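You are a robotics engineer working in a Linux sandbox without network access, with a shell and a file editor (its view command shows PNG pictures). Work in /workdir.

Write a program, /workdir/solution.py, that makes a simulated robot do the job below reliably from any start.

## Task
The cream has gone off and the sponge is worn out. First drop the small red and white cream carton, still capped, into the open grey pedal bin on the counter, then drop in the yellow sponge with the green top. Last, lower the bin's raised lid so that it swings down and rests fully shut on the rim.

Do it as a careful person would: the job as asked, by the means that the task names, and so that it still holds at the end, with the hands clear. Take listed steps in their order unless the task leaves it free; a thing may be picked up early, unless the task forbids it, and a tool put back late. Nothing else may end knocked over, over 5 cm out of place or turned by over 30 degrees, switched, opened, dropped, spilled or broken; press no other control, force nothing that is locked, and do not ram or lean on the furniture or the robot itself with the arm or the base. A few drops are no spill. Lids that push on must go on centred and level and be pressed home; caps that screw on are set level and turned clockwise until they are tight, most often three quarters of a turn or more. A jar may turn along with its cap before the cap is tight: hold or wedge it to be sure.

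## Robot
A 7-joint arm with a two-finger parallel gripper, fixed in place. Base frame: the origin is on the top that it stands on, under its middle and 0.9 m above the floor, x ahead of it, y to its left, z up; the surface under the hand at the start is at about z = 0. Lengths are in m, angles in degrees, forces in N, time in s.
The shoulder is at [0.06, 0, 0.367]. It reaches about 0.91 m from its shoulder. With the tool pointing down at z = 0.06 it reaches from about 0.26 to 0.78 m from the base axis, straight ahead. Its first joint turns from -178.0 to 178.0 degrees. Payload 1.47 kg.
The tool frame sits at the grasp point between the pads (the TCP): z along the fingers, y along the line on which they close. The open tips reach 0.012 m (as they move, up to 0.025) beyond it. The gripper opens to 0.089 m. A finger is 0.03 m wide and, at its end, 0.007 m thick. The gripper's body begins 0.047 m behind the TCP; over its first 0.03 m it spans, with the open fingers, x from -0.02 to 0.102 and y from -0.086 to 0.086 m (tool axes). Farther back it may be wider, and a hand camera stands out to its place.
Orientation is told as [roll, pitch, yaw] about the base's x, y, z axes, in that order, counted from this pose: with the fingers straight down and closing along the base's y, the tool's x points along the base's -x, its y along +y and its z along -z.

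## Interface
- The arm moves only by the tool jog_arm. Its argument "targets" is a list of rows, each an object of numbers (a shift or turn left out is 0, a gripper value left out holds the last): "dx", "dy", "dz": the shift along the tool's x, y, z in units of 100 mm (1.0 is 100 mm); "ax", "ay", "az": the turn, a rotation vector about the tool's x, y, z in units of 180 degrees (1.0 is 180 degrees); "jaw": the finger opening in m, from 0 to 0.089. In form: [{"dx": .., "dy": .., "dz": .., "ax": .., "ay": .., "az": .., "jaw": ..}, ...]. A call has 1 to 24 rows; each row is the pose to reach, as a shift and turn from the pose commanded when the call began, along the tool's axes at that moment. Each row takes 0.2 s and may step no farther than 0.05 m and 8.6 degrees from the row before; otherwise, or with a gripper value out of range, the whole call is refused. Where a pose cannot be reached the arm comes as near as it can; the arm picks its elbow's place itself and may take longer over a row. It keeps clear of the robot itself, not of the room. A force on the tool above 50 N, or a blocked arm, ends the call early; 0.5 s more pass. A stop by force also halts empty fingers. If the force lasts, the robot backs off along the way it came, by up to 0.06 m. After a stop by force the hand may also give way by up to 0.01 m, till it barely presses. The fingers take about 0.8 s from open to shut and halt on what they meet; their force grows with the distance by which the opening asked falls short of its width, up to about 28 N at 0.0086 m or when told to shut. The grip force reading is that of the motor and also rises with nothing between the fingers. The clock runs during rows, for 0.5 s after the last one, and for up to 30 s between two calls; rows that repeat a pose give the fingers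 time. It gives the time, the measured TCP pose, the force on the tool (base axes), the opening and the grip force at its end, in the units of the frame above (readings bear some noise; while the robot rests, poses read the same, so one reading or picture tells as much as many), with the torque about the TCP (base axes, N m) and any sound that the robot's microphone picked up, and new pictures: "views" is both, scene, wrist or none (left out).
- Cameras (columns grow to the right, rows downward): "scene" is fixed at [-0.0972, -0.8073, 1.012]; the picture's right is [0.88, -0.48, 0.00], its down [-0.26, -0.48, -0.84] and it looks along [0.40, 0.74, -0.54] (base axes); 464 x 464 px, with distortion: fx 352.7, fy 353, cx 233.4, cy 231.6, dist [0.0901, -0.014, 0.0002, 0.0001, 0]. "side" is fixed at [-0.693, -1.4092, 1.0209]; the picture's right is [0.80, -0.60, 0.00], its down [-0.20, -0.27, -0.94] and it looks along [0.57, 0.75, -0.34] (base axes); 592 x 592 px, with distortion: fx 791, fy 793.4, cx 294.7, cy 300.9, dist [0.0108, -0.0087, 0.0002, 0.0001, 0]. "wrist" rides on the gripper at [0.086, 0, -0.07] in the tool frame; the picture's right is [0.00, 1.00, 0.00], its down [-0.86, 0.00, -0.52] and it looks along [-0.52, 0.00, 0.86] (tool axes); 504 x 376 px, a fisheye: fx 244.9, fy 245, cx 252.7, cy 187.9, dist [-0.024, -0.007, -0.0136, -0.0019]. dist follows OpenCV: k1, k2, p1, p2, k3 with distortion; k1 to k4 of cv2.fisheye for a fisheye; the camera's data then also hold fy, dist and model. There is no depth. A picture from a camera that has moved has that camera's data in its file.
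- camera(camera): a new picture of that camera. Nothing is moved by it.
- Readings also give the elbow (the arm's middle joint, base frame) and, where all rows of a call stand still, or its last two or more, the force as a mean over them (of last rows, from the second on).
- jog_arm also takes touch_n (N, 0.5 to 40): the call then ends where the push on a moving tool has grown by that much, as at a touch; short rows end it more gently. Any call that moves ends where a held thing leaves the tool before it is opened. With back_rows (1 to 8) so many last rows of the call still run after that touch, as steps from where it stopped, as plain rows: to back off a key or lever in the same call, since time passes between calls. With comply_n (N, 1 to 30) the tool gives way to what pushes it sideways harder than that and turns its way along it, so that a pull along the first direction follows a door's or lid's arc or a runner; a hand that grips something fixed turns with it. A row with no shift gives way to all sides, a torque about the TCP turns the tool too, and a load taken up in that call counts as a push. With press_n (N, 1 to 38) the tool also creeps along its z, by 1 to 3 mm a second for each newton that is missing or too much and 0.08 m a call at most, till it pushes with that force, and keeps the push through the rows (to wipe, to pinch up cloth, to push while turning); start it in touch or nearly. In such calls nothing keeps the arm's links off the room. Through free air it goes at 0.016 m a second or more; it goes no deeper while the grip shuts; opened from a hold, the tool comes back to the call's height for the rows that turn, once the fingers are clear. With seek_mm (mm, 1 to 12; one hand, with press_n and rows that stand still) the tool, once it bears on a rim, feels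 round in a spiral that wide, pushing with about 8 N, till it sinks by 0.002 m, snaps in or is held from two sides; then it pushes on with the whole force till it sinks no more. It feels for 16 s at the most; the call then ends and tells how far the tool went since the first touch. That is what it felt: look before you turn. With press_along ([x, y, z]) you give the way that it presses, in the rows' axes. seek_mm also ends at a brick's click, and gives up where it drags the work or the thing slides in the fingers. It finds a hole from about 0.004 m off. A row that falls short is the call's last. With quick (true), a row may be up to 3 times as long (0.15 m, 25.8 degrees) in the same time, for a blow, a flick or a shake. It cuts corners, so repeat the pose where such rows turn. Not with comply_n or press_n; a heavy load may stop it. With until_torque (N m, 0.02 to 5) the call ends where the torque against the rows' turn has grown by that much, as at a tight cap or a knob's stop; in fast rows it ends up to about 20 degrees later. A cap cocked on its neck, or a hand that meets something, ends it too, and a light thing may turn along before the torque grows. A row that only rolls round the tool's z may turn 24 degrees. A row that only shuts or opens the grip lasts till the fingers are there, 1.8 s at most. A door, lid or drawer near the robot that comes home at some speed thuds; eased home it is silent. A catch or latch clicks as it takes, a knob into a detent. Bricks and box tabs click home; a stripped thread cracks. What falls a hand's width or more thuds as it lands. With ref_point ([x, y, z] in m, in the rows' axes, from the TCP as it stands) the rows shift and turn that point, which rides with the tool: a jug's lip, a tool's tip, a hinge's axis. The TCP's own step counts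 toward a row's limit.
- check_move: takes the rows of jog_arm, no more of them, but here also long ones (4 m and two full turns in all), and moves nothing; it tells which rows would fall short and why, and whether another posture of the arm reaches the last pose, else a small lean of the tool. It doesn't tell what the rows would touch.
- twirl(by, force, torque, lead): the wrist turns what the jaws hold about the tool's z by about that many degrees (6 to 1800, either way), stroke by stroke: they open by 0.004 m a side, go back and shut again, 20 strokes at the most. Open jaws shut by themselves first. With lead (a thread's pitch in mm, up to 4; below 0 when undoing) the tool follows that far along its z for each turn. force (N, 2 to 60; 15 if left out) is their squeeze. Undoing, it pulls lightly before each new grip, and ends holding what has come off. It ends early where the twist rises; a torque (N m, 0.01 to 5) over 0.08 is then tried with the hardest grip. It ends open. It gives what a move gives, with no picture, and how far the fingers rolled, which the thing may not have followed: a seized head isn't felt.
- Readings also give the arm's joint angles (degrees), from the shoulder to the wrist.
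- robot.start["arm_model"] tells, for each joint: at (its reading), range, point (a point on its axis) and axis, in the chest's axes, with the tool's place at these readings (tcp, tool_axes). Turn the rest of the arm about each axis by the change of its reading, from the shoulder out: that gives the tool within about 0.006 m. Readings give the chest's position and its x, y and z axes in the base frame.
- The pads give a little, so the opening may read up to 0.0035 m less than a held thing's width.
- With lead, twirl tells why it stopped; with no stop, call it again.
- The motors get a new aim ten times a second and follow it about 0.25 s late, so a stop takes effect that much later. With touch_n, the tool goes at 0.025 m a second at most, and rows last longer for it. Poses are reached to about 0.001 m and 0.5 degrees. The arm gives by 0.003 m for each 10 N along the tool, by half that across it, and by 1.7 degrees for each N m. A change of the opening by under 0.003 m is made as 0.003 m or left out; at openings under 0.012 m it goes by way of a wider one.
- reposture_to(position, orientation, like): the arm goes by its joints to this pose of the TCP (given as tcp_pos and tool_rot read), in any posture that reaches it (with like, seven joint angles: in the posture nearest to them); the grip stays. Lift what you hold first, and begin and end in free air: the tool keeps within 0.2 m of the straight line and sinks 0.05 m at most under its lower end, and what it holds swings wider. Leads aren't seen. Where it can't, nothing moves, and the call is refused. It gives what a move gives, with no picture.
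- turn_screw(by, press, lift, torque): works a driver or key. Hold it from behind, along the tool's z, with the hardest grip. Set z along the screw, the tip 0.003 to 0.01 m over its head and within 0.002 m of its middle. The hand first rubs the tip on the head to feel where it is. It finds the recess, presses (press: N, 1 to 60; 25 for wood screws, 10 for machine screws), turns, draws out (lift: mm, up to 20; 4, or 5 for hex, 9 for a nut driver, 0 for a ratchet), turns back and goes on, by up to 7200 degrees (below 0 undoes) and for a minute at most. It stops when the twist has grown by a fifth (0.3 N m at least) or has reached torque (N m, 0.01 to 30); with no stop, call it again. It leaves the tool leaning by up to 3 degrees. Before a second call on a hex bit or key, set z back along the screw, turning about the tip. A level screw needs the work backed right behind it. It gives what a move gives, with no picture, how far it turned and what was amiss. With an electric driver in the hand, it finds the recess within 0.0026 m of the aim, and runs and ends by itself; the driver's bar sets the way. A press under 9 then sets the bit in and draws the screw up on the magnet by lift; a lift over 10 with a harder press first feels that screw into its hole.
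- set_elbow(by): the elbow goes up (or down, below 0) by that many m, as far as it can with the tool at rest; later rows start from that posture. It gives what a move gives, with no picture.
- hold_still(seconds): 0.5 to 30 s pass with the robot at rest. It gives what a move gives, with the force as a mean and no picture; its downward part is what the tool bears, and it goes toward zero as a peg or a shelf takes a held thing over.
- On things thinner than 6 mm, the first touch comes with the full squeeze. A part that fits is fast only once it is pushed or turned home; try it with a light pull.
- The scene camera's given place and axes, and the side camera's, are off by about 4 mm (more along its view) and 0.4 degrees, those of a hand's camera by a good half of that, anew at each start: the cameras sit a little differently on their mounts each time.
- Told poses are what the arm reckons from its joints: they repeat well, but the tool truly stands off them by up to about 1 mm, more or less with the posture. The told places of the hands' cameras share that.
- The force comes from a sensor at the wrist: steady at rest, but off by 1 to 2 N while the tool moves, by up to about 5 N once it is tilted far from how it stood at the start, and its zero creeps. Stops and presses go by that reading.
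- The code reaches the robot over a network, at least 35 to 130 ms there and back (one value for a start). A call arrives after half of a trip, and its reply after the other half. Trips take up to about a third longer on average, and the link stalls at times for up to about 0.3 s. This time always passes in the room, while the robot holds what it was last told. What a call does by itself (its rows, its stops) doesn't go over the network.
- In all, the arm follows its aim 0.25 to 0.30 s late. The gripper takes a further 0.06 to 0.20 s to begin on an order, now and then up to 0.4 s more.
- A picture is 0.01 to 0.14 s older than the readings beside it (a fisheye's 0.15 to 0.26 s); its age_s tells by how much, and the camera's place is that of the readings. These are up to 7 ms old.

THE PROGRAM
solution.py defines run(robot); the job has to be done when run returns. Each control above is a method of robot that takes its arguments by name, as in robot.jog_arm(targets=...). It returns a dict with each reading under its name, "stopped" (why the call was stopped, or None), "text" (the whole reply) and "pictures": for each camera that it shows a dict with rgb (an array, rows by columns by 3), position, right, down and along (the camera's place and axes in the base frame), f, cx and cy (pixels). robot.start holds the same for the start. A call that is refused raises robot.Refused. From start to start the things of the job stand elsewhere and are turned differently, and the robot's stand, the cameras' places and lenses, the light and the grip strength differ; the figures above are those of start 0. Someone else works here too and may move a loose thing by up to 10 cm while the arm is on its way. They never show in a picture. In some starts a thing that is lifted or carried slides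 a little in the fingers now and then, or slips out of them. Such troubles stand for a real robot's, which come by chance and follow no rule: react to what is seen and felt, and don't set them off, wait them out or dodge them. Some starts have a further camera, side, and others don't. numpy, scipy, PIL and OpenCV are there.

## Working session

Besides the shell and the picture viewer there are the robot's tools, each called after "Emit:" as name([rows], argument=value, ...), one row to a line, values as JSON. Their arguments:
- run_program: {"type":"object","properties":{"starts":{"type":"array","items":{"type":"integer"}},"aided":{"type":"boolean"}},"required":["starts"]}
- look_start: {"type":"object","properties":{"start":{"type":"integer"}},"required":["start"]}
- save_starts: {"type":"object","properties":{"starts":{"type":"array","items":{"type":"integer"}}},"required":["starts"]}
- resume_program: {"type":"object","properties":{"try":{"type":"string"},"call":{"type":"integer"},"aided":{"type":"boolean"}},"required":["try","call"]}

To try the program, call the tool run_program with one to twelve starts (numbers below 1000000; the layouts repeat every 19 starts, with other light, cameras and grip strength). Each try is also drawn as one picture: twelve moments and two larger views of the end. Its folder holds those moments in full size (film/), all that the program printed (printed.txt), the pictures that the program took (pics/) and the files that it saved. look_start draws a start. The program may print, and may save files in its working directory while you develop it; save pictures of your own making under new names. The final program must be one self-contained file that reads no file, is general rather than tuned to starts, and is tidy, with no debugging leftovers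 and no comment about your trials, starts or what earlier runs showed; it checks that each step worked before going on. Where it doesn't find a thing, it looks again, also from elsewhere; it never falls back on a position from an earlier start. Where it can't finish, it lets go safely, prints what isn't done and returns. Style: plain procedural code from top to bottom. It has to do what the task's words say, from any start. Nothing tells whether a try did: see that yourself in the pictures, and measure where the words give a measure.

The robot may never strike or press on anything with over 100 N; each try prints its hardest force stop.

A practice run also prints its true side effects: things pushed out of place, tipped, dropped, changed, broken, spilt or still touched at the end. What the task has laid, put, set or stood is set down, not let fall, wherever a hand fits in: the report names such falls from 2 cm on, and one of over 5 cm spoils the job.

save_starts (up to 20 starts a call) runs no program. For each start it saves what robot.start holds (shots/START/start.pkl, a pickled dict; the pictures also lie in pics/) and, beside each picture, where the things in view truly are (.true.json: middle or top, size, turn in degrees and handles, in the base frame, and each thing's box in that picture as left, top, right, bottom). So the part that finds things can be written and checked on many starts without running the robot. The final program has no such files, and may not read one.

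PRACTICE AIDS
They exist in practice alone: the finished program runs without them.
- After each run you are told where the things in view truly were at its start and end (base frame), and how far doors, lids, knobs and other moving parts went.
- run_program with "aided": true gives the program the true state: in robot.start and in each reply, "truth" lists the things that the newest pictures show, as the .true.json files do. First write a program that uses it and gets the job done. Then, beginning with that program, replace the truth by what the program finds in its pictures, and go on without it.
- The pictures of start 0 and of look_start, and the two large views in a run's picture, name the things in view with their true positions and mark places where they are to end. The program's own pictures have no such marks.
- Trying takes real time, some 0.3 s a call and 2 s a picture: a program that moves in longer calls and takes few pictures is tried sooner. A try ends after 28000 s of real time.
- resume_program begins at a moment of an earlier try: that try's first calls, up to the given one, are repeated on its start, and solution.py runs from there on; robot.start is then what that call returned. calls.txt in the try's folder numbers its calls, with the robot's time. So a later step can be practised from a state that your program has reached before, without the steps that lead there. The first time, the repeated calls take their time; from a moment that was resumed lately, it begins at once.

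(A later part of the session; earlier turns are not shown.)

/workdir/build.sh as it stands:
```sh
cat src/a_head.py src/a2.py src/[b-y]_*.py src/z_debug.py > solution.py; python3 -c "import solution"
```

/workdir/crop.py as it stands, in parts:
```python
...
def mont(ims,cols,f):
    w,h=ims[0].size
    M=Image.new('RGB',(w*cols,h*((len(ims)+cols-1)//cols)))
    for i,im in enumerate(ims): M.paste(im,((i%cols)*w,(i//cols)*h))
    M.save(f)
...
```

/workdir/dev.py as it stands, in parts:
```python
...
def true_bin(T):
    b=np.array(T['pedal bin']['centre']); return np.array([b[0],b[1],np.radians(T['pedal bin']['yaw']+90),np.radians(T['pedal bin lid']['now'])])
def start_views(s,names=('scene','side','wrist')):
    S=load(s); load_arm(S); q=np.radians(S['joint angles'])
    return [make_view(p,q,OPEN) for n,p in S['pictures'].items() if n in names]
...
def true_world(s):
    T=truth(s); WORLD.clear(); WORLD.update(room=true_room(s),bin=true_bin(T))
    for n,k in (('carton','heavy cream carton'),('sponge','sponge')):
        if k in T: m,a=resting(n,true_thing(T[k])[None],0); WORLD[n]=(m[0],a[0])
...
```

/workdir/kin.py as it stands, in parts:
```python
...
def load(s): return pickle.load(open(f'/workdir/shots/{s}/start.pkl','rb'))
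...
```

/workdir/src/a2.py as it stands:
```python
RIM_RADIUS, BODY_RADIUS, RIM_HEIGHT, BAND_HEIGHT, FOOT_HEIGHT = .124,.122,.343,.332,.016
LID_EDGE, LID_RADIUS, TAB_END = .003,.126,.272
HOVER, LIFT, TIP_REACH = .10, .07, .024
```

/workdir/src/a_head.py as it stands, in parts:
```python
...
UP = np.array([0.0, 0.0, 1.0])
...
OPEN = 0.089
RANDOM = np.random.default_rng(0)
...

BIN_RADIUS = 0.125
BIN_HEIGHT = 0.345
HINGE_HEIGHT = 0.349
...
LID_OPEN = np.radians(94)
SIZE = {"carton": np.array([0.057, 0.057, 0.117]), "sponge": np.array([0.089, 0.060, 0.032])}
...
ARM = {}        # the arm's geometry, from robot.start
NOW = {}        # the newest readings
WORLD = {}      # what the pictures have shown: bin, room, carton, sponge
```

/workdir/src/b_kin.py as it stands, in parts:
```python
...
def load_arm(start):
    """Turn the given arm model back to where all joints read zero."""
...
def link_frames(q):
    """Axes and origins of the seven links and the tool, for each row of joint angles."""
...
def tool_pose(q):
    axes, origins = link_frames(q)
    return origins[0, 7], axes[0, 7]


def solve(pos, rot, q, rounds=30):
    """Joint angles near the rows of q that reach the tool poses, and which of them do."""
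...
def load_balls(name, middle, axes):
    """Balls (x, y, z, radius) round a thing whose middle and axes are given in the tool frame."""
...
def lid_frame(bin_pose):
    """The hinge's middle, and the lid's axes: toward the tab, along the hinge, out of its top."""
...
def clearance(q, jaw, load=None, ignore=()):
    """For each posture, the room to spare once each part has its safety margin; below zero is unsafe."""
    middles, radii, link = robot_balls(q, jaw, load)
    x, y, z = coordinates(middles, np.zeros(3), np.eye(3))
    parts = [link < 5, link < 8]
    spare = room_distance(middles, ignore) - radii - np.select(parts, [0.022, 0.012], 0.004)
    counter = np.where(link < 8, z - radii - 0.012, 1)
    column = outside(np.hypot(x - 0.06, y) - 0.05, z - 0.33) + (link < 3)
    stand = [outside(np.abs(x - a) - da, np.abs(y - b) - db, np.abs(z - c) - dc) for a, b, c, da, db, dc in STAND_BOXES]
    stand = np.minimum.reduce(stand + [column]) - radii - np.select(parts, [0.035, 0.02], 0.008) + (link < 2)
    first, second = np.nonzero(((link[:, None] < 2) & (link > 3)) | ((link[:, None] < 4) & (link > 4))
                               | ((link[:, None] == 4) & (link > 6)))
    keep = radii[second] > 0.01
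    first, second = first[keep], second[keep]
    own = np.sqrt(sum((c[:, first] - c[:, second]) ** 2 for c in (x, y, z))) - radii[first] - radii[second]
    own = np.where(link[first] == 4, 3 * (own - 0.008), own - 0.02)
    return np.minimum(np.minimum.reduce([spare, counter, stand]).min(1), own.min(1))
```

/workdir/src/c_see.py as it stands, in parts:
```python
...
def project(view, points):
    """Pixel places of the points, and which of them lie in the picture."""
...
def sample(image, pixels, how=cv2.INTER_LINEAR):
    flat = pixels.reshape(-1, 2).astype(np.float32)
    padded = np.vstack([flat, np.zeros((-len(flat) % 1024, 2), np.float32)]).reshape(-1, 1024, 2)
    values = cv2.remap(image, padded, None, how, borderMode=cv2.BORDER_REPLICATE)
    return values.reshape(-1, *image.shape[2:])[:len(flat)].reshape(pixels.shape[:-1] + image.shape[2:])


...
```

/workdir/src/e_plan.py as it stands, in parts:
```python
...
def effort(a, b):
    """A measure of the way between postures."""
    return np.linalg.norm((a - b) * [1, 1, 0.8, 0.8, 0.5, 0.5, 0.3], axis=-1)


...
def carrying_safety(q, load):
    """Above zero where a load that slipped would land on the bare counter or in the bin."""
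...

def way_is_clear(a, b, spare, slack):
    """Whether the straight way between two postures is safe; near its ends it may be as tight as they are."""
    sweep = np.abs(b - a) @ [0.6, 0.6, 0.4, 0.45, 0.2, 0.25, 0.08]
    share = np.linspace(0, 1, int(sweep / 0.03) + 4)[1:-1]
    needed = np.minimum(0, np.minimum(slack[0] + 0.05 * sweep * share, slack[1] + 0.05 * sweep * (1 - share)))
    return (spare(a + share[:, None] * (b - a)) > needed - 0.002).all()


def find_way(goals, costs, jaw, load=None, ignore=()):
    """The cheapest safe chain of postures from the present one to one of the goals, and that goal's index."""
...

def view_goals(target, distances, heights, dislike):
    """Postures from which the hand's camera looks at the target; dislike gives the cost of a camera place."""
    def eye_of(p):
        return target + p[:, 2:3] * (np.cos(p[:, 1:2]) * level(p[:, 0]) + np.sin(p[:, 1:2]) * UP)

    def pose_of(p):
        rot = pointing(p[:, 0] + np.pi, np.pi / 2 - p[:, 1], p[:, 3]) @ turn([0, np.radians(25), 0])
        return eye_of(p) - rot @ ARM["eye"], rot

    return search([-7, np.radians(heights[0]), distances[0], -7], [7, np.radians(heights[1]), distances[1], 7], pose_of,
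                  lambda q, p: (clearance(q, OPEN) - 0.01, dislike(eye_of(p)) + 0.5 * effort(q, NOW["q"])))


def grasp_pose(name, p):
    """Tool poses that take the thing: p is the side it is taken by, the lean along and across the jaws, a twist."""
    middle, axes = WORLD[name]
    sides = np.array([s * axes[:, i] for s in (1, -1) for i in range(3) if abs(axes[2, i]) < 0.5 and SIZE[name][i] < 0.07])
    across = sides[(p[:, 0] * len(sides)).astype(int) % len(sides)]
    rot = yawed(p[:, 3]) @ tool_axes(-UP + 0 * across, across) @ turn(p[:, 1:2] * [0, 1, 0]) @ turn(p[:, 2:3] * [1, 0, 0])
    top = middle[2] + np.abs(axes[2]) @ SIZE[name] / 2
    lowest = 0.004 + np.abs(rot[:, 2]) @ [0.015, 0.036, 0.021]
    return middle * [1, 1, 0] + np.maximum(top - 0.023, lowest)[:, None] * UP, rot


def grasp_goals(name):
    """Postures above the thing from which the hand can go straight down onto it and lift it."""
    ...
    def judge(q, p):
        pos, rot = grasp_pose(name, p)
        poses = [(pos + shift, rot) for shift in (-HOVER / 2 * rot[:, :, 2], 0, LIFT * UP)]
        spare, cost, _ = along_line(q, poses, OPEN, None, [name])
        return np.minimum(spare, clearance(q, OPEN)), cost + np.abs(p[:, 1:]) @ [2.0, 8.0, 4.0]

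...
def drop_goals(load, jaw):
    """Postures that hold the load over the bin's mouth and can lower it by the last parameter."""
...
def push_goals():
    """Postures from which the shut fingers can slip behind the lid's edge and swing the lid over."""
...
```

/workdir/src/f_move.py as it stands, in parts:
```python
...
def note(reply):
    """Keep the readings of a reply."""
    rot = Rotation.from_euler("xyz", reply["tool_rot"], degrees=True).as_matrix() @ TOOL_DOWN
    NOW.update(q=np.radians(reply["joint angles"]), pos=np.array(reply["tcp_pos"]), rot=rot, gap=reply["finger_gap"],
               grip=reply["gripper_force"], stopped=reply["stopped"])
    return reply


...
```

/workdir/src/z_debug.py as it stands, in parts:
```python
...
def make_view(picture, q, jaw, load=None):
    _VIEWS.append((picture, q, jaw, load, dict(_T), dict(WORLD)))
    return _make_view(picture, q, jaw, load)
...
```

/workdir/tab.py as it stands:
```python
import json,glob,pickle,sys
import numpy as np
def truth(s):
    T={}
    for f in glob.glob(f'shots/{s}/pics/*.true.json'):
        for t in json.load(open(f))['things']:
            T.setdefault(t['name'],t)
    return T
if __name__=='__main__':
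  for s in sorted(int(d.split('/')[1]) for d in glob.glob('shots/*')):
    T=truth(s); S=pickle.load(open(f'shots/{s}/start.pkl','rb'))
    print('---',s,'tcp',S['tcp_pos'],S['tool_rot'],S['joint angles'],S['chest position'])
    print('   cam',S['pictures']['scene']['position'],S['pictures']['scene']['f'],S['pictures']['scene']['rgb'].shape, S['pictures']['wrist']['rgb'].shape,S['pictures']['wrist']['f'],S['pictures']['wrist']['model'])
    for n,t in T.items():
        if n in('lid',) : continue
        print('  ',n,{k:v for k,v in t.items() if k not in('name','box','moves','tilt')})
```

View /workdir/pics/c.png

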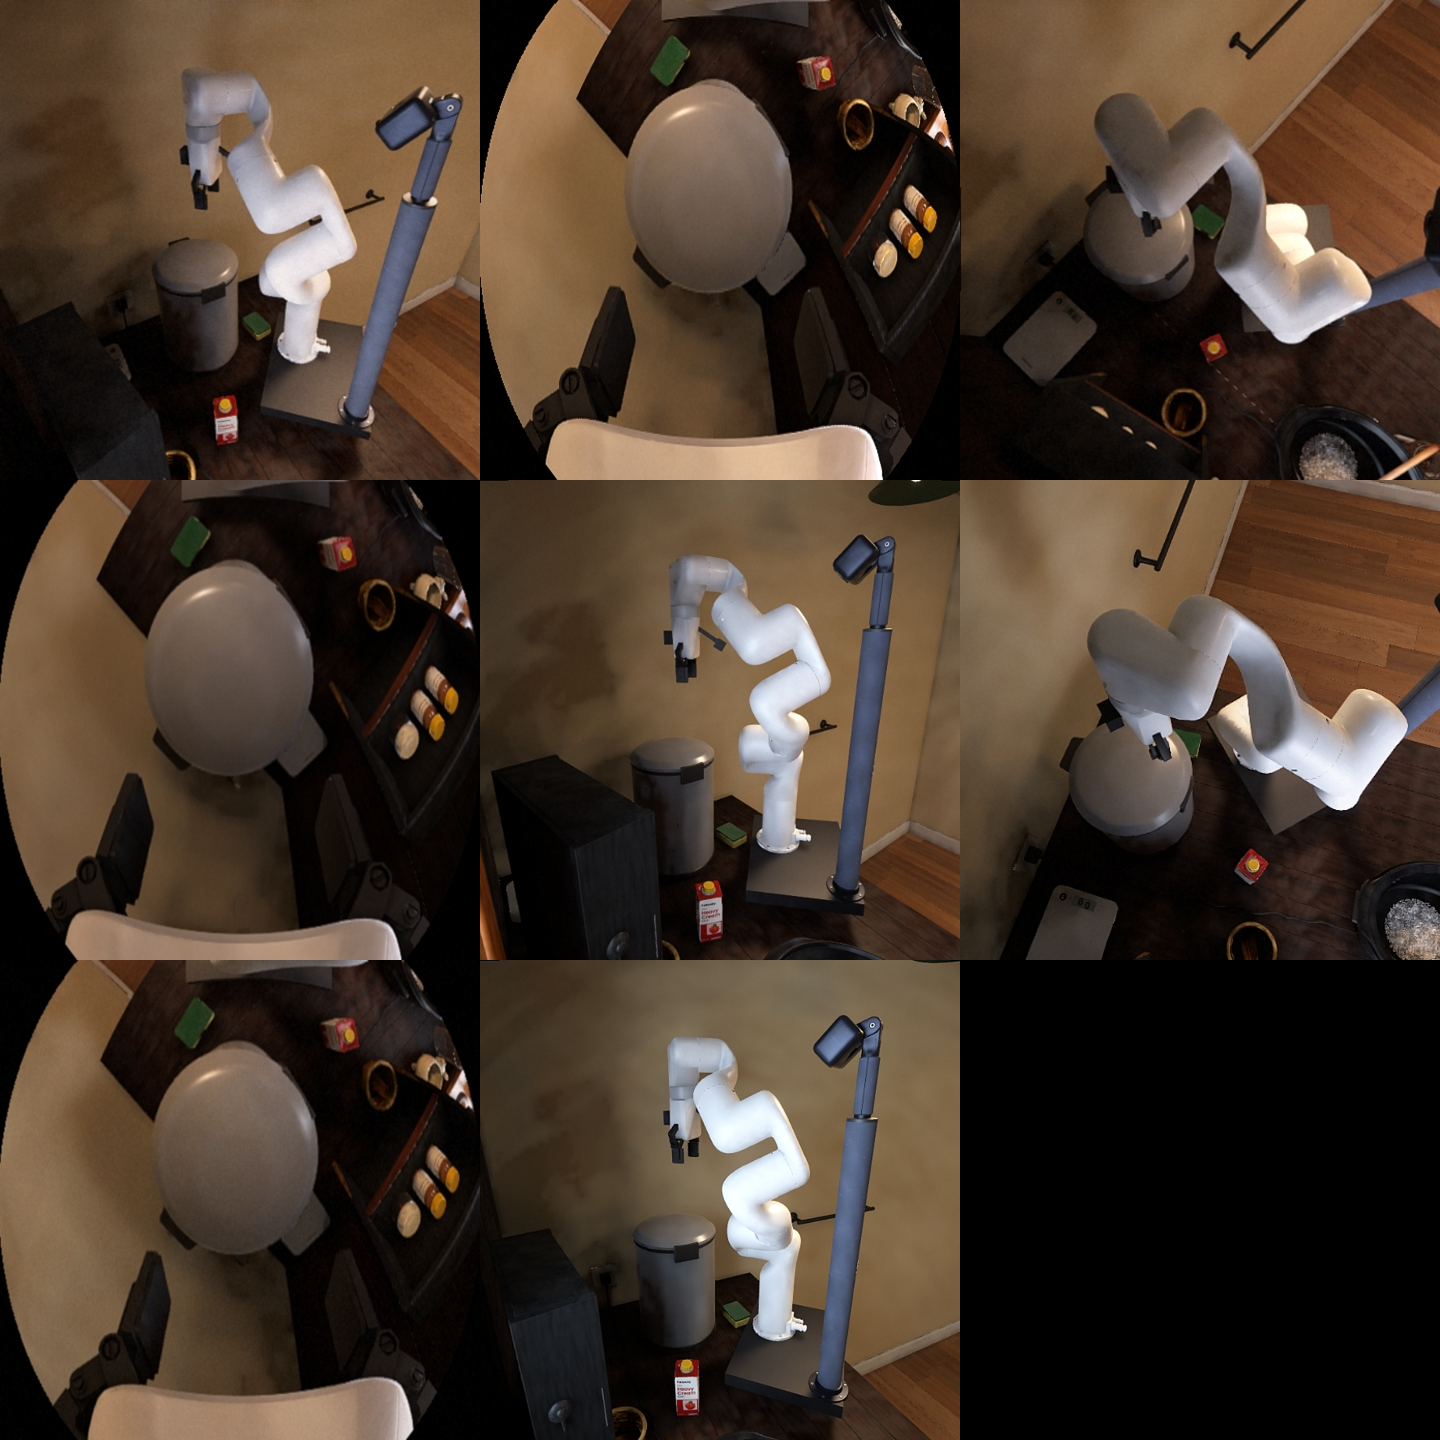

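View /workdir/pics/d.png

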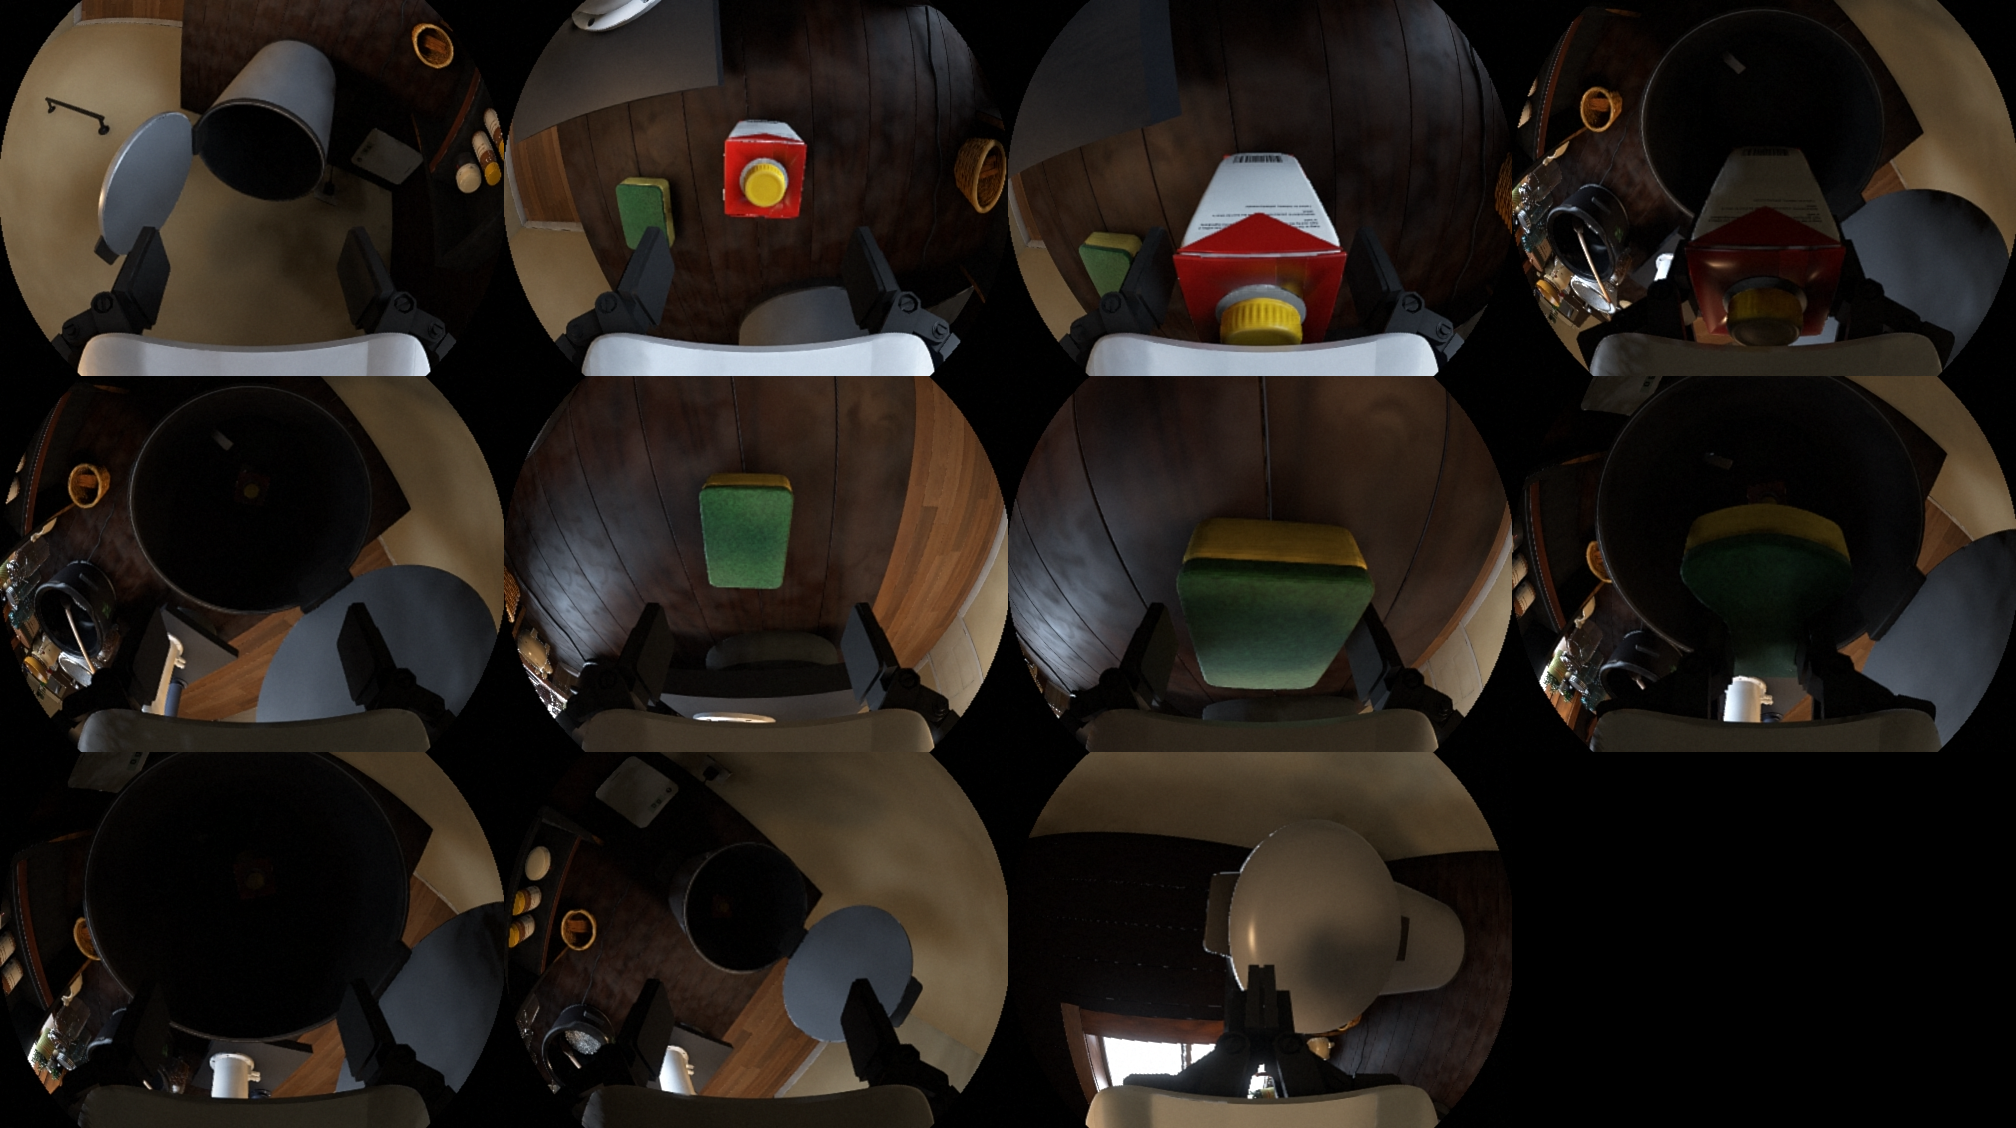

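```bash
cd /workdir; cat t2.py; cat > t3.py <<'E'
from dev import *
from PIL import Image
am,V=pickle.load(open('runs/005_start13/views.pkl','rb'))
load_arm(load(13))
ims=[]
def ortho(v,pose,h):
    hinge,ax=lid_frame(pose)
    g=np.mgrid[0.18:0.32:0.00025,-0.07:0.07:0.00025].transpose(1,2,0)
    P=hinge+np.dstack([g,np.full(g.shape[:2],h)])@ax.T
    px,_=project(v,P); im=sample(v['rgb'],px,cv2.INTER_CUBIC); im=(255*(im/255.)**0.5).astype('uint8').copy()
    for k in range(0,560,40):
        im[k,::4]=(255,255,0); im[::4,k]=(255,255,0)
    return Image.fromarray(im)
for i in (15,14,3):
    p,q,jaw,ld,T,W=V[i]; v=make_view(p,q,jaw); tb=true_bin(T); print(tb,T['pedal bin lid'])
    ims.append(ortho(v,tb,0.002))
for s in (9,28,47):
    v=start_views(s,('wrist',))[0]; ims.append(ortho(v,true_bin(truth(s)),0.002))
from crop import mont
mont(ims,3,'pics/c.png')
E
OMP_NUM_THREADS=1 timeout 100 python3 t3.py
```

```text
from kin import *; import json,glob
from tab import truth
for s in (0,1,2,4,10,13,17,18,15,25):
  for cn,c in load(s)['pictures'].items():
    im=c['rgb'].astype(float); T=truth(s); o=[]
    ca=np.array(T['heavy cream carton']['centre']); sp=np.array(T['sponge']['centre']); b=np.array(T['pedal bin']['centre'])
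    d=c['position']-b; d[2]=0; d/=np.linalg.norm(d)
    for X in (ca+[0,0,.066],sp+[0,0,.016],b+d*.122,(ca+sp)/2*[1,1,0]):
        uv,ok=project(c,X); u=np.round(uv).astype(int)
        o.append(str(np.median(im[u[1]-1:u[1]+2,u[0]-1:u[0]+2].reshape(-1,3),0).astype(int)) if ok and (u>2).all() and u[0]<im.shape[1]-2 and u[1]<im.shape[0]-2 else '-')
    if cn!='side':print(s,cn,*o)
[ 0.228 -0.529  3.159  1.641] {'name': 'pedal bin lid', 'centre': [0.08, -0.533, 0.474], 'handles': [[0.083, -0.533, 0.61]], 'moves': 'turns', 'axis': [0.02, -1.0, 0.0], 'pivot': [0.103, -0.532, 0.349], 'now': 94.0, 'shut_open': [0.0, 94.0]}
[ 0.228 -0.529  3.159  1.641] {'name': 'pedal bin lid', 'centre': [0.08, -0.533, 0.474], 'handles': [[0.083, -0.533, 0.61]], 'moves': 'turns', 'axis': [0.02, -1.0, 0.0], 'pivot': [0.103, -0.532, 0.349], 'now': 94.0, 'shut_open': [0.0, 94.0]}
[ 0.228 -0.529  3.159  1.641] {'name': 'pedal bin lid', 'centre': [0.08, -0.533, 0.474], 'handles': [[0.083, -0.533, 0.61]], 'moves': 'turns', 'axis': [0.02, -1.0, 0.0], 'pivot': [0.103, -0.532, 0.349], 'now': 94.0, 'shut_open': [0.0, 94.0]}
```

View /workdir/pics/c.png

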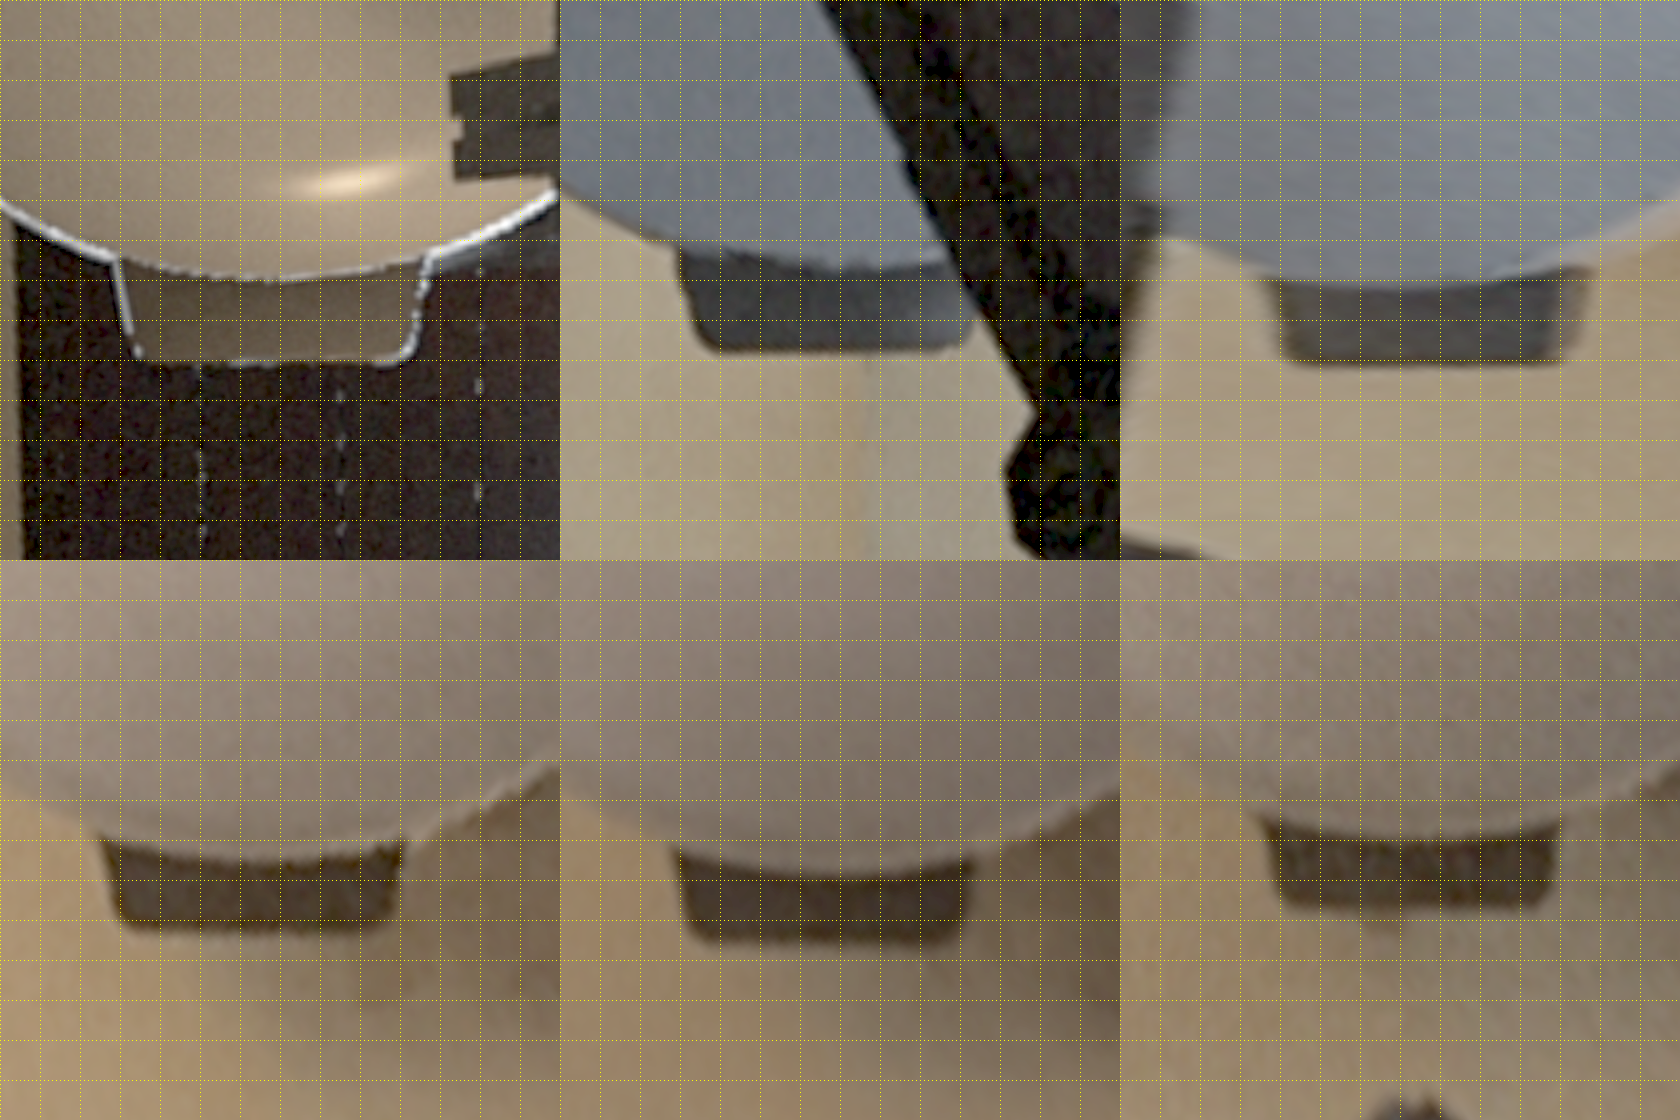

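```bash
cd /workdir; cat t.py | head -50; cat > t3.py <<'E'
from dev import *
import cProfile,pstats
s=2
S=load(s); load_arm(S); note(S|{'stopped':None}); NOW['load']=None; true_world(s)
q=NOW['q']+RANDOM.normal(0,.3,(1000,7))
for n in (1,10,30,100,1000):
    t=time.time()
    for _ in range(10): clearance(q[:n],OPEN)
    print(n,(time.time()-t)*100,'ms')
pr=cProfile.Profile(); pr.enable()
t=time.time(); g=grasp_goals('carton'); print(time.time()-t); print(np.c_[np.degrees(g[0]).round(),g[1],g[2],clearance(g[0],OPEN)]); print(np.degrees(NOW['q']),WORLD)
for _ in range(3):
    t=time.time(); w=find_way(g[0],g[1],OPEN); print(time.time()-t,w)
pr.disable(); pstats.Stats(pr).sort_stats('cumtime').print_stats(22)
E
OMP_NUM_THREADS=1 OPENBLAS_NUM_THREADS=1 timeout 200 python3 t3.py
```

```text
from dev import *
for s in range(int(sys.argv[1]),19,2):
    S=load(s); load_arm(S); ARM['eye']=np.array([.086,0,-.07]); true_world(s); NOW['q']=np.radians(S['joint angles']); o=[];t=time.time()
    if s==9: WORLD['bin'][3]=LID_OPEN; NOW['q']=np.radians([60,-40,0,100,0,110,0.])
    def go(tag,G,jaw,ld,ign=()):
        q,c,P=G
        if not len(q): o.append(tag+' NOGOAL'); return
        t=time.time(); w,k=find_way(q,c,jaw,ld,ign)
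        if w is None: o.append(tag+' NOWAY'); return
        NOW['q']=w[-1]; p,R=tool_pose(w[-1])
        o.append('%s c%.1f L%d %.0fs %s'%(tag,c[k],len(w)-1,time.time()-t,{'l':'','c':np.degrees(P[k,1:4]).round(),'s':np.degrees(P[k,1:4]).round(),'d':P[k,[1,-1]].round(2),'p':np.degrees(P[k,:3]).round()}[tag[0]])); return P[k:k+1]
    go('look',view_goals(np.r_[WORLD['bin'][:2],.38],(.35,.55),(25,75),lambda e:0),OPEN,None)
    for n in SIZE:
        k=go(n[:2],grasp_goals(n),OPEN,None)
        if k is None: WORLD.pop(n); continue
        p,R=(a[0] for a in grasp_pose(n,k)); m,a=WORLD.pop(n); ld=load_balls(n,(m-p)@R,R.T@a)
        NOW['q']=solve(p+LIFT*UP,R,NOW['q'])[0][0]
        go('drop',drop_goals(ld,.055),.055,ld)
    go('push',push_goals(),0,None)
    print(s,'|'.join(o),'t %.0f'%(time.time()-t),flush=True)
1 3.6125659942626953 ms
10 3.8335561752319336 ms
30 6.458902359008789 ms
100 7.379508018493652 ms
1000 61.82355880737305 ms
2.1742563247680664
[[  58.     -10.       3.     154.      -4.      32.      46.       0.901    0.448    0.084    0.01     0.009    0.018]
 [  46.     -10.      12.     154.       9.      32.     123.       1.086    0.14    -0.082    0.029   -0.007    0.013]
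 [  71.     -11.     -10.     155.     -11.      31.      52.       0.956    0.406    0.112    0.014    0.       0.018]
 [  66.     -16.       2.     164.     -48.      25.      95.       1.082    0.377    0.413    0.001   -0.034    0.041]
 [  67.     -12.      -6.     156.     -11.      30.    -127.       0.985    0.928   -0.125   -0.021   -0.013    0.022]
 [  70.     -16.      -2.     164.     -50.      25.     -85.       1.03     0.83    -0.414    0.001   -0.014    0.041]
 [  84.     -14.     -21.     158.     -28.      29.      68.       1.052    0.273    0.207   -0.001    0.006    0.026]
 [  42.     -11.      17.     154.       9.      33.      30.       1.475    0.405    0.041    0.064    0.067    0.018]
 [  89.      15.     -18.     124.     -12.      63.     151.       1.136    0.01     0.451    0.002   -0.003    0.03 ]
 [ 103.      16.     -32.     125.      -8.      62.     147.       1.024    0.193    0.447    0.005    0.       0.028]
 [  95.     -17.     -26.     163.     -64.      32.     109.       1.14     0.397    0.464   -0.003   -0.02     0.04 ]
 [  90.     -16.     -21.     163.     -61.      31.     -73.       1.159    0.933   -0.453    0.005   -0.035    0.041]
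 [  74.      15.      -2.     123.     -16.      65.     153.       1.464    0.       0.469   -0.011    0.022    0.024]
 [  58.     -16.       9.     164.     -37.      22.     -98.       1.462    0.896   -0.369    0.007    0.018    0.041]]
[-89.4 -50.2  32.7  97.2  30.  124.  130.9] {'room': array([ 0.7  , -0.14 ,  1.571]), 'bin': array([0.478, 0.219, 3.124, 1.641]), 'carton': (array([0.248, 0.314, 0.059]), array([[-0.951,  0.309,  0.   ],
       [-0.309, -0.951,  0.   ],
       [ 0.   ,  0.   ,  1.   ]])), 'sponge': (array([ 0.362, -0.033,  0.016]), array([[ 0.786,  0.618,  0.   ],
       [-0.618,  0.786,  0.   ],
       [ 0.   ,  0.   ,  1.   ]]))}
13.052062511444092 (None, None)
14.376599073410034 (None, None)
13.28821063041687 (None, None)
         2212322 function calls (2209998 primitive calls) in 42.903 seconds

   Ordered by: cumulative time
   List reduced from 281 to 22 due to restriction <22>

   ncalls  tottime  percall  cumtime  percall filename:lineno(function)
        3    6.289    2.096   40.717   13.572 <string>:669(find_way)
     2354    2.268    0.001   20.562    0.009 <string>:223(clearance)
     2333    0.061    0.000   20.287    0.009 <string>:680(spare)
     2315    0.312    0.000   20.070    0.009 <string>:661(way_is_clear)
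     2354    1.508    0.001    9.858    0.004 <string>:198(room_distance)
     2354    2.114    0.001    4.618    0.002 <string>:132(robot_balls)
    42357    1.065    0.000    4.412    0.000 <string>:174(outside)
    44711    0.849    0.000    3.475    0.000 {built-in method builtins.sum}
     2354    0.608    0.000    2.975    0.001 <string>:183(lid_distance)
     2572    2.543    0.001    2.808    0.001 <string>:96(link_frames)
    79695    2.438    0.000    2.438    0.000 {method 'reduce' of 'numpy.ufunc' objects}
        1    0.000    0.000    2.174    2.174 <string>:738(grasp_goals)
        1    0.004    0.004    2.174    2.174 <string>:603(search)
    14109    2.093    0.000    2.170    0.000 <string>:168(coordinates)
       23    0.476    0.021    2.077    0.090 <string>:115(solve)
   162366    1.637    0.000    1.637    0.000 <string>:176(<genexpr>)
     4693    0.072    0.000    1.420    0.000 <string>:179(box_distance)
```

```bash
cd /workdir; cp -r src src_v1; python3 - <<'E'
import re
p='src/e_plan.py'; s=open(p).read()
a=s.index('def way_is_clear'); b=s.index('def view_goals')
new='''def safe_shares(a, b, spare, step=0.025):
    """How far, from 0 to 1, the arm stays safe along each straight way between postures."""
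    counts = (np.abs(b - a) @ SWEEP / step).astype(int) + 2
    way = np.repeat(np.arange(len(a)), counts)
    done = np.concatenate([np.arange(count) for count in counts])
    unsafe = spare(a[way] + ((done + 1) / counts[way])[:, None] * (b - a)[way]) < 0
    shares = np.ones(len(a))
    np.minimum.at(shares, way[unsafe], (done / counts[way])[unsafe])
    return shares


def clear_ways(a, b, spare):
    clear = np.ones(len(a), bool)
    for step in (0.3, 0.1, 0.025):
        if clear.any():
            clear[clear] = safe_shares(a[clear], b[clear], spare, step) == 1
    return clear


def grow_trees(goals, spare, rounds):
    """Grow trees of safe moves from the present posture and from the goals; the chain where they meet, or None."""
    nodes = np.vstack([NOW["q"], goals])
    parents, from_goal = np.full(len(nodes), -1), np.arange(len(nodes)) > 0
    fresh = np.arange(1, len(nodes))
    for turn_number in range(rounds):
        gaps = np.where(from_goal[fresh, None] != from_goal, effort(nodes[fresh, None], nodes), np.inf)
        best = np.argsort(gaps.min(1))[:10]
        pairs = np.c_[fresh, gaps.argmin(1)][best]
        for pair in pairs[clear_ways(nodes[pairs[:, 0]], nodes[pairs[:, 1]], spare)]:
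            chain = sorted(pair, key=lambda node: from_goal[node])
            for _ in nodes:
                chain = [node for node in (parents[chain[0]], *chain, parents[chain[-1]]) if node >= 0]
            return nodes[chain]
        side = np.flatnonzero(from_goal == (turn_number % 2 == 0))
        aims = nodes[0] + RANDOM.uniform(0, 1, (24, 1)) * (RANDOM.choice(goals, 24) - nodes[0])
        aims += RANDOM.normal(0, 0.6, aims.shape)
        aims[:8] = nodes[RANDOM.choice(side, 8)]
        axes, origins = link_frames(aims[:8])
        aims[:8] = solve(origins[:, 7] + RANDOM.normal(0.17 * UP, 0.08, (8, 3)), axes[:, 7], aims[:8], 4)[0]
        near = side[effort(aims[:, None], nodes[side]).argmin(1)]
        steps = np.clip(aims, *ARM["limits"].T) - nodes[near]
        steps *= np.minimum(0.6 / (np.abs(steps) @ SWEEP + 1e-6), 1)[:, None]
        shares = safe_shares(nodes[near], nodes[near] + steps, spare)
        grown = shares > 0.2
        if grown.any():
            fresh = len(nodes) + np.arange(grown.sum())
            nodes = np.vstack([nodes, (nodes[near] + 0.9 * shares[:, None] * steps)[grown]])
            parents, from_goal = np.r_[parents, near[grown]], np.r_[from_goal, from_goal[near[grown]]]
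    return None


def shorten(chain, goals, costs, spare):
    """The cheapest way to a goal by the chain's postures and others between and near them, and that goal's index."""
    between = (chain[1:] + chain[:-1]) / 2
    inner = np.vstack([chain[1:-1], between, 0.6 * chain[1:-1] + 0.2 * (chain[2:] + chain[:-2])])
    nodes = np.vstack([goals, chain[:1], inner])
    first, second = np.triu_indices(len(nodes), 1)
    first, second = first[second >= len(goals)], second[second >= len(goals)]
    clear = clear_ways(nodes[first], nodes[second], spare)
    graph = np.zeros((len(nodes), len(nodes)))
    known = effort(chain[:, None], nodes).argmin(1)
    first, second = np.r_[first[clear], known[:-1]], np.r_[second[clear], known[1:]]
    graph[first, second] = effort(nodes[first], nodes[second]) + 0.4
    lengths, before = dijkstra(graph, directed=False, indices=len(goals), return_predecessors=True)
    way = [(lengths[:len(goals)] + costs).argmin()]
    for _ in nodes:
        way = [node for node in (before[way[0]], *way) if node >= 0]
    return nodes[way], way[-1]


def find_way(goals, costs, jaw, load=None):
    """A safe chain of postures from the present one to one of the goals, and that goal's index."""
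    totals = costs + 0.5 * effort(goals, NOW["q"])
    for extra, careful, worse, rounds in ((0.025, True, 0.8, 16), (0.012, True, 2, 30), (0.004, False, 4, 60),
                                          (0.0, False, np.inf, 120)):
        def room(q):
            free = clearance(q, jaw, load) - extra
            return np.minimum(free, carrying_safety(q, load)) if careful and load is not None else free

        def spare(q):
            """Near its ends a way may be as tight as they are."""
            return room(q) + np.maximum(lacking - 0.06 * np.abs(q[:, None] - ends) @ SWEEP, 0).max(1)

        chosen = np.flatnonzero(totals <= totals.min() + worse)[:8]
        ends = np.vstack([NOW["q"], goals[chosen]])
        lacking = 0.003 - room(ends)
        chain = grow_trees(goals[chosen], spare, rounds)
        if chain is not None:
            for _ in range(2):
                chain, index = shorten(chain, goals[chosen], costs[chosen], spare)
            return chain, chosen[index]
    return None, None


'''
s=s[:a]+new+s[b:]
s=s.replace('OPEN, None, [name])','OPEN, None, [name, "counter"])')
s=s.replace('lowest = 0.004 + ','lowest = 0.007 + ')
open(p,'w').write(s)
p='src/b_kin.py'; s=open(p).read()
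s=s.replace('counter = np.where(link < 8, z - radii - 0.012, 1)','counter = z - radii - np.where(link < 8, 0.012, -1 if "counter" in ignore else 0.004)')
open(p,'w').write(s)
p='src/a_head.py'; s=open(p).read()
s=s.replace('\nBIN_RADIUS = 0.125','SWEEP = np.array([0.6, 0.6, 0.4, 0.45, 0.2, 0.25, 0.08])        # about how far each joint swings the arm, per radian\n\nBIN_RADIUS = 0.125')
open(p,'w').write(s)
E
cat > t.py <<'E'
from dev import *
for s in range(int(sys.argv[1]),19,2):
    S=load(s); load_arm(S); ARM['eye']=np.array([.086,0,-.07]); true_world(s); NOW['q']=np.radians(S['joint angles']); o=[];t0=time.time()
    if s==9: WORLD['bin'][3]=LID_OPEN; NOW['q']=np.radians([60,-40,0,100,0,110,0.])
    def go(tag,G,jaw,ld):
        q,c,P=G
        if not len(q): o.append(tag+' NOGOAL'); return
        t=time.time(); w,k=find_way(q,c,jaw,ld)
        if w is None: o.append(tag+' NOWAY'); return
        f=np.vstack([np.linspace(a,b,40) for a,b in zip(w,w[1:])])
        NOW['q']=w[-1]; p,R=tool_pose(w[-1])
        o.append('%s c%.1f L%d e%.1f m%.0f %.1fs'%(tag,c[k],len(w)-1,effort(w[1:],w[:-1]).sum(),1000*clearance(f,jaw,ld).min(),time.time()-t)); return P[k:k+1]
    go('look',view_goals(np.r_[WORLD['bin'][:2],.38],(.35,.55),(25,75),lambda e:0),OPEN,None)
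    for n in SIZE:
        k=go(n[:2],grasp_goals(n),OPEN,None)
        if k is None: WORLD.pop(n); continue
        p,R=(a[0] for a in grasp_pose(n,k)); m,a=WORLD.pop(n); ld=load_balls(n,(m-p)@R,R.T@a)
        NOW['q']=solve(p+LIFT*UP,R,NOW['q'])[0][0]
        go('drop',drop_goals(ld,.055),.055,ld)
    go('push',push_goals(),0,None)
    print(s,'|'.join(o),'t %.0f'%(time.time()-t0),flush=True)
E
export OMP_NUM_THREADS=1 OPENBLAS_NUM_THREADS=1; (timeout 500 python3 t.py 0 > o0.txt 2>&1 & timeout 500 python3 t.py 1 > o1.txt 2>&1; wait); cat o0.txt o1.txt
```

```text
0 look c0.2 L1 e0.3 m29 0.1s|ca c1.7 L2 e1.3 m27 0.2s|drop c-1.5 L4 e1.9 m16 0.9s|sp c1.1 L2 e1.6 m27 0.4s|drop c-0.5 L3 e1.6 m19 0.6s|push c-0.2 L2 e1.3 m19 0.3s t 18
2 look c0.2 L1 e0.4 m21 0.1s|ca c1.1 L3 e4.7 m12 2.6s|drop c-1.4 L4 e2.8 m26 1.4s|sp c0.8 L2 e1.6 m27 0.3s|drop c-0.9 L3 e2.1 m30 0.4s|push c-0.1 L2 e0.9 m31 0.2s t 19
4 look c0.3 L1 e0.6 m-15 0.1s|ca c0.1 L1 e1.3 m31 0.1s|drop c-0.4 L3 e1.8 m30 0.6s|sp c0.3 L3 e2.3 m26 0.7s|drop c-0.3 L5 e2.7 m33 1.4s|push c-0.1 L2 e1.2 m41 0.2s t 15
6 look c0.2 L1 e0.4 m69 0.1s|ca c0.2 L1 e1.3 m31 0.2s|drop c-1.4 L3 e2.4 m32 0.7s|sp c2.8 L3 e2.4 m8 0.4s|drop c-0.9 L3 e2.7 m12 0.8s|push c-0.1 L2 e1.1 m27 0.2s t 13
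8 look c0.1 L1 e0.3 m73 0.1s|ca c0.1 L1 e1.6 m48 0.3s|drop c-1.9 L2 e2.2 m29 0.7s|sp c0.2 L2 e2.1 m35 0.3s|drop c-0.8 L3 e1.2 m26 0.5s|push c0.3 L3 e1.0 m28 0.2s t 15
10 look c0.3 L1 e0.6 m68 0.1s|ca c0.5 L1 e1.1 m48 0.2s|drop c-1.3 L3 e1.7 m37 0.4s|sp c0.9 L2 e3.5 m32 0.3s|drop c-1.0 L3 e1.4 m26 0.3s|push c0.2 L3 e1.1 m26 0.2s t 13
12 look c0.6 L1 e1.1 m-21 0.1s|ca c0.1 L1 e1.1 m40 0.2s|drop c0.7 L3 e1.4 m15 0.7s|sp c0.9 L5 e2.9 m15 1.5s|drop c1.1 L3 e1.9 m12 1.5s|push c-0.2 L2 e2.2 m8 2.3s t 18
14 look c0.2 L1 e0.5 m76 0.1s|ca c0.1 L1 e1.7 m34 0.3s|drop c-1.9 L3 e2.1 m27 0.5s|sp c0.5 L2 e2.3 m29 0.7s|drop c-0.9 L3 e3.1 m25 1.0s|push c1.6 L2 e1.5 m30 0.3s t 14
16 look c0.3 L1 e0.6 m-22 0.2s|ca c0.1 L1 e1.2 m38 0.2s|drop c-1.3 L3 e1.7 m30 0.4s|sp c0.2 L2 e1.3 m30 0.2s|drop c-0.8 L2 e1.2 m30 0.2s|push c5.8 L2 e1.5 m26 0.1s t 11
18 look c0.3 L1 e0.6 m-18 0.1s|ca c0.1 L1 e1.0 m25 0.1s|drop c-1.2 L3 e1.8 m27 0.4s|sp c0.4 L3 e2.0 m36 0.5s|drop c-0.8 L2 e2.0 m32 0.9s|push c0.1 L2 e0.8 m26 0.1s t 13
1 look c0.2 L1 e0.4 m76 0.1s|ca c1.6 L1 e2.1 m26 0.2s|drop c-1.7 L3 e2.2 m4 1.2s|sp c0.3 L3 e3.3 m28 2.2s|drop c-0.2 L4 e1.9 m29 1.1s|push c-0.2 L2 e1.2 m35 0.2s t 20
3 look c0.3 L1 e0.6 m65 0.1s|ca c1.1 L1 e1.7 m42 0.1s|drop c-0.0 L3 e2.5 m26 2.2s|sp c3.4 L2 e3.8 m26 0.5s|drop c1.2 L2 e2.5 m25 1.2s|push c-0.0 L2 e1.1 m25 0.3s t 17
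5 look c0.3 L1 e0.6 m95 0.1s|ca c0.2 L1 e1.0 m37 0.2s|drop c-0.2 L3 e1.6 m25 0.4s|sp c0.3 L3 e2.0 m33 0.5s|drop c-0.1 L3 e2.8 m26 0.7s|push c-0.2 L2 e1.3 m28 0.2s t 12
7 look c0.2 L1 e0.4 m79 0.1s|ca c2.9 L1 e1.5 m33 0.2s|drop c-1.9 L4 e2.4 m-3 0.6s|sp c0.3 L2 e1.6 m32 0.3s|drop c-0.9 L3 e1.7 m27 0.4s|push c1.2 L3 e2.5 m33 0.6s t 13
9 look c0.2 L1 e0.3 m17 0.1s|ca c1.4 L2 e1.5 m30 0.2s|drop c-1.8 L4 e2.2 m23 1.6s|sp c5.7 L2 e2.0 m13 0.3s|drop c-1.1 L2 e1.9 m10 0.6s|push c-0.1 L2 e1.0 m27 0.2s t 15
11 look c0.3 L1 e0.5 m109 0.1s|ca c0.1 L1 e1.2 m43 0.2s|drop c-0.3 L3 e1.1 m26 0.5s|sp c0.2 L3 e1.8 m28 0.7s|drop c0.1 L3 e2.8 m26 1.9s|push c0.0 L2 e0.9 m29 0.3s t 14
13 look c0.3 L1 e0.5 m76 0.1s|ca c1.0 L1 e1.8 m32 0.1s|drop c-1.8 L2 e2.4 m22 0.6s|sp c0.3 L3 e2.1 m31 0.5s|drop c-1.0 L4 e3.4 m27 1.3s|push c-0.0 L2 e1.2 m27 0.5s t 15
15 look c0.4 L1 e0.6 m68 0.1s|ca c0.3 L1 e1.4 m48 0.3s|drop c-0.9 L2 e2.6 m26 1.2s|sp c0.1 L3 e2.4 m38 0.7s|drop c-0.5 L3 e2.6 m31 0.7s|push c-0.1 L2 e1.2 m30 0.3s t 15
17 look c0.2 L1 e0.4 m53 0.2s|ca c1.7 L2 e1.9 m10 0.2s|drop c-2.0 L4 e2.4 m-3 1.5s|sp c0.1 L2 e1.6 m34 0.4s|drop c-0.9 L2 e1.6 m30 0.2s|push c1.9 L3 e2.5 m14 0.2s t 16
```

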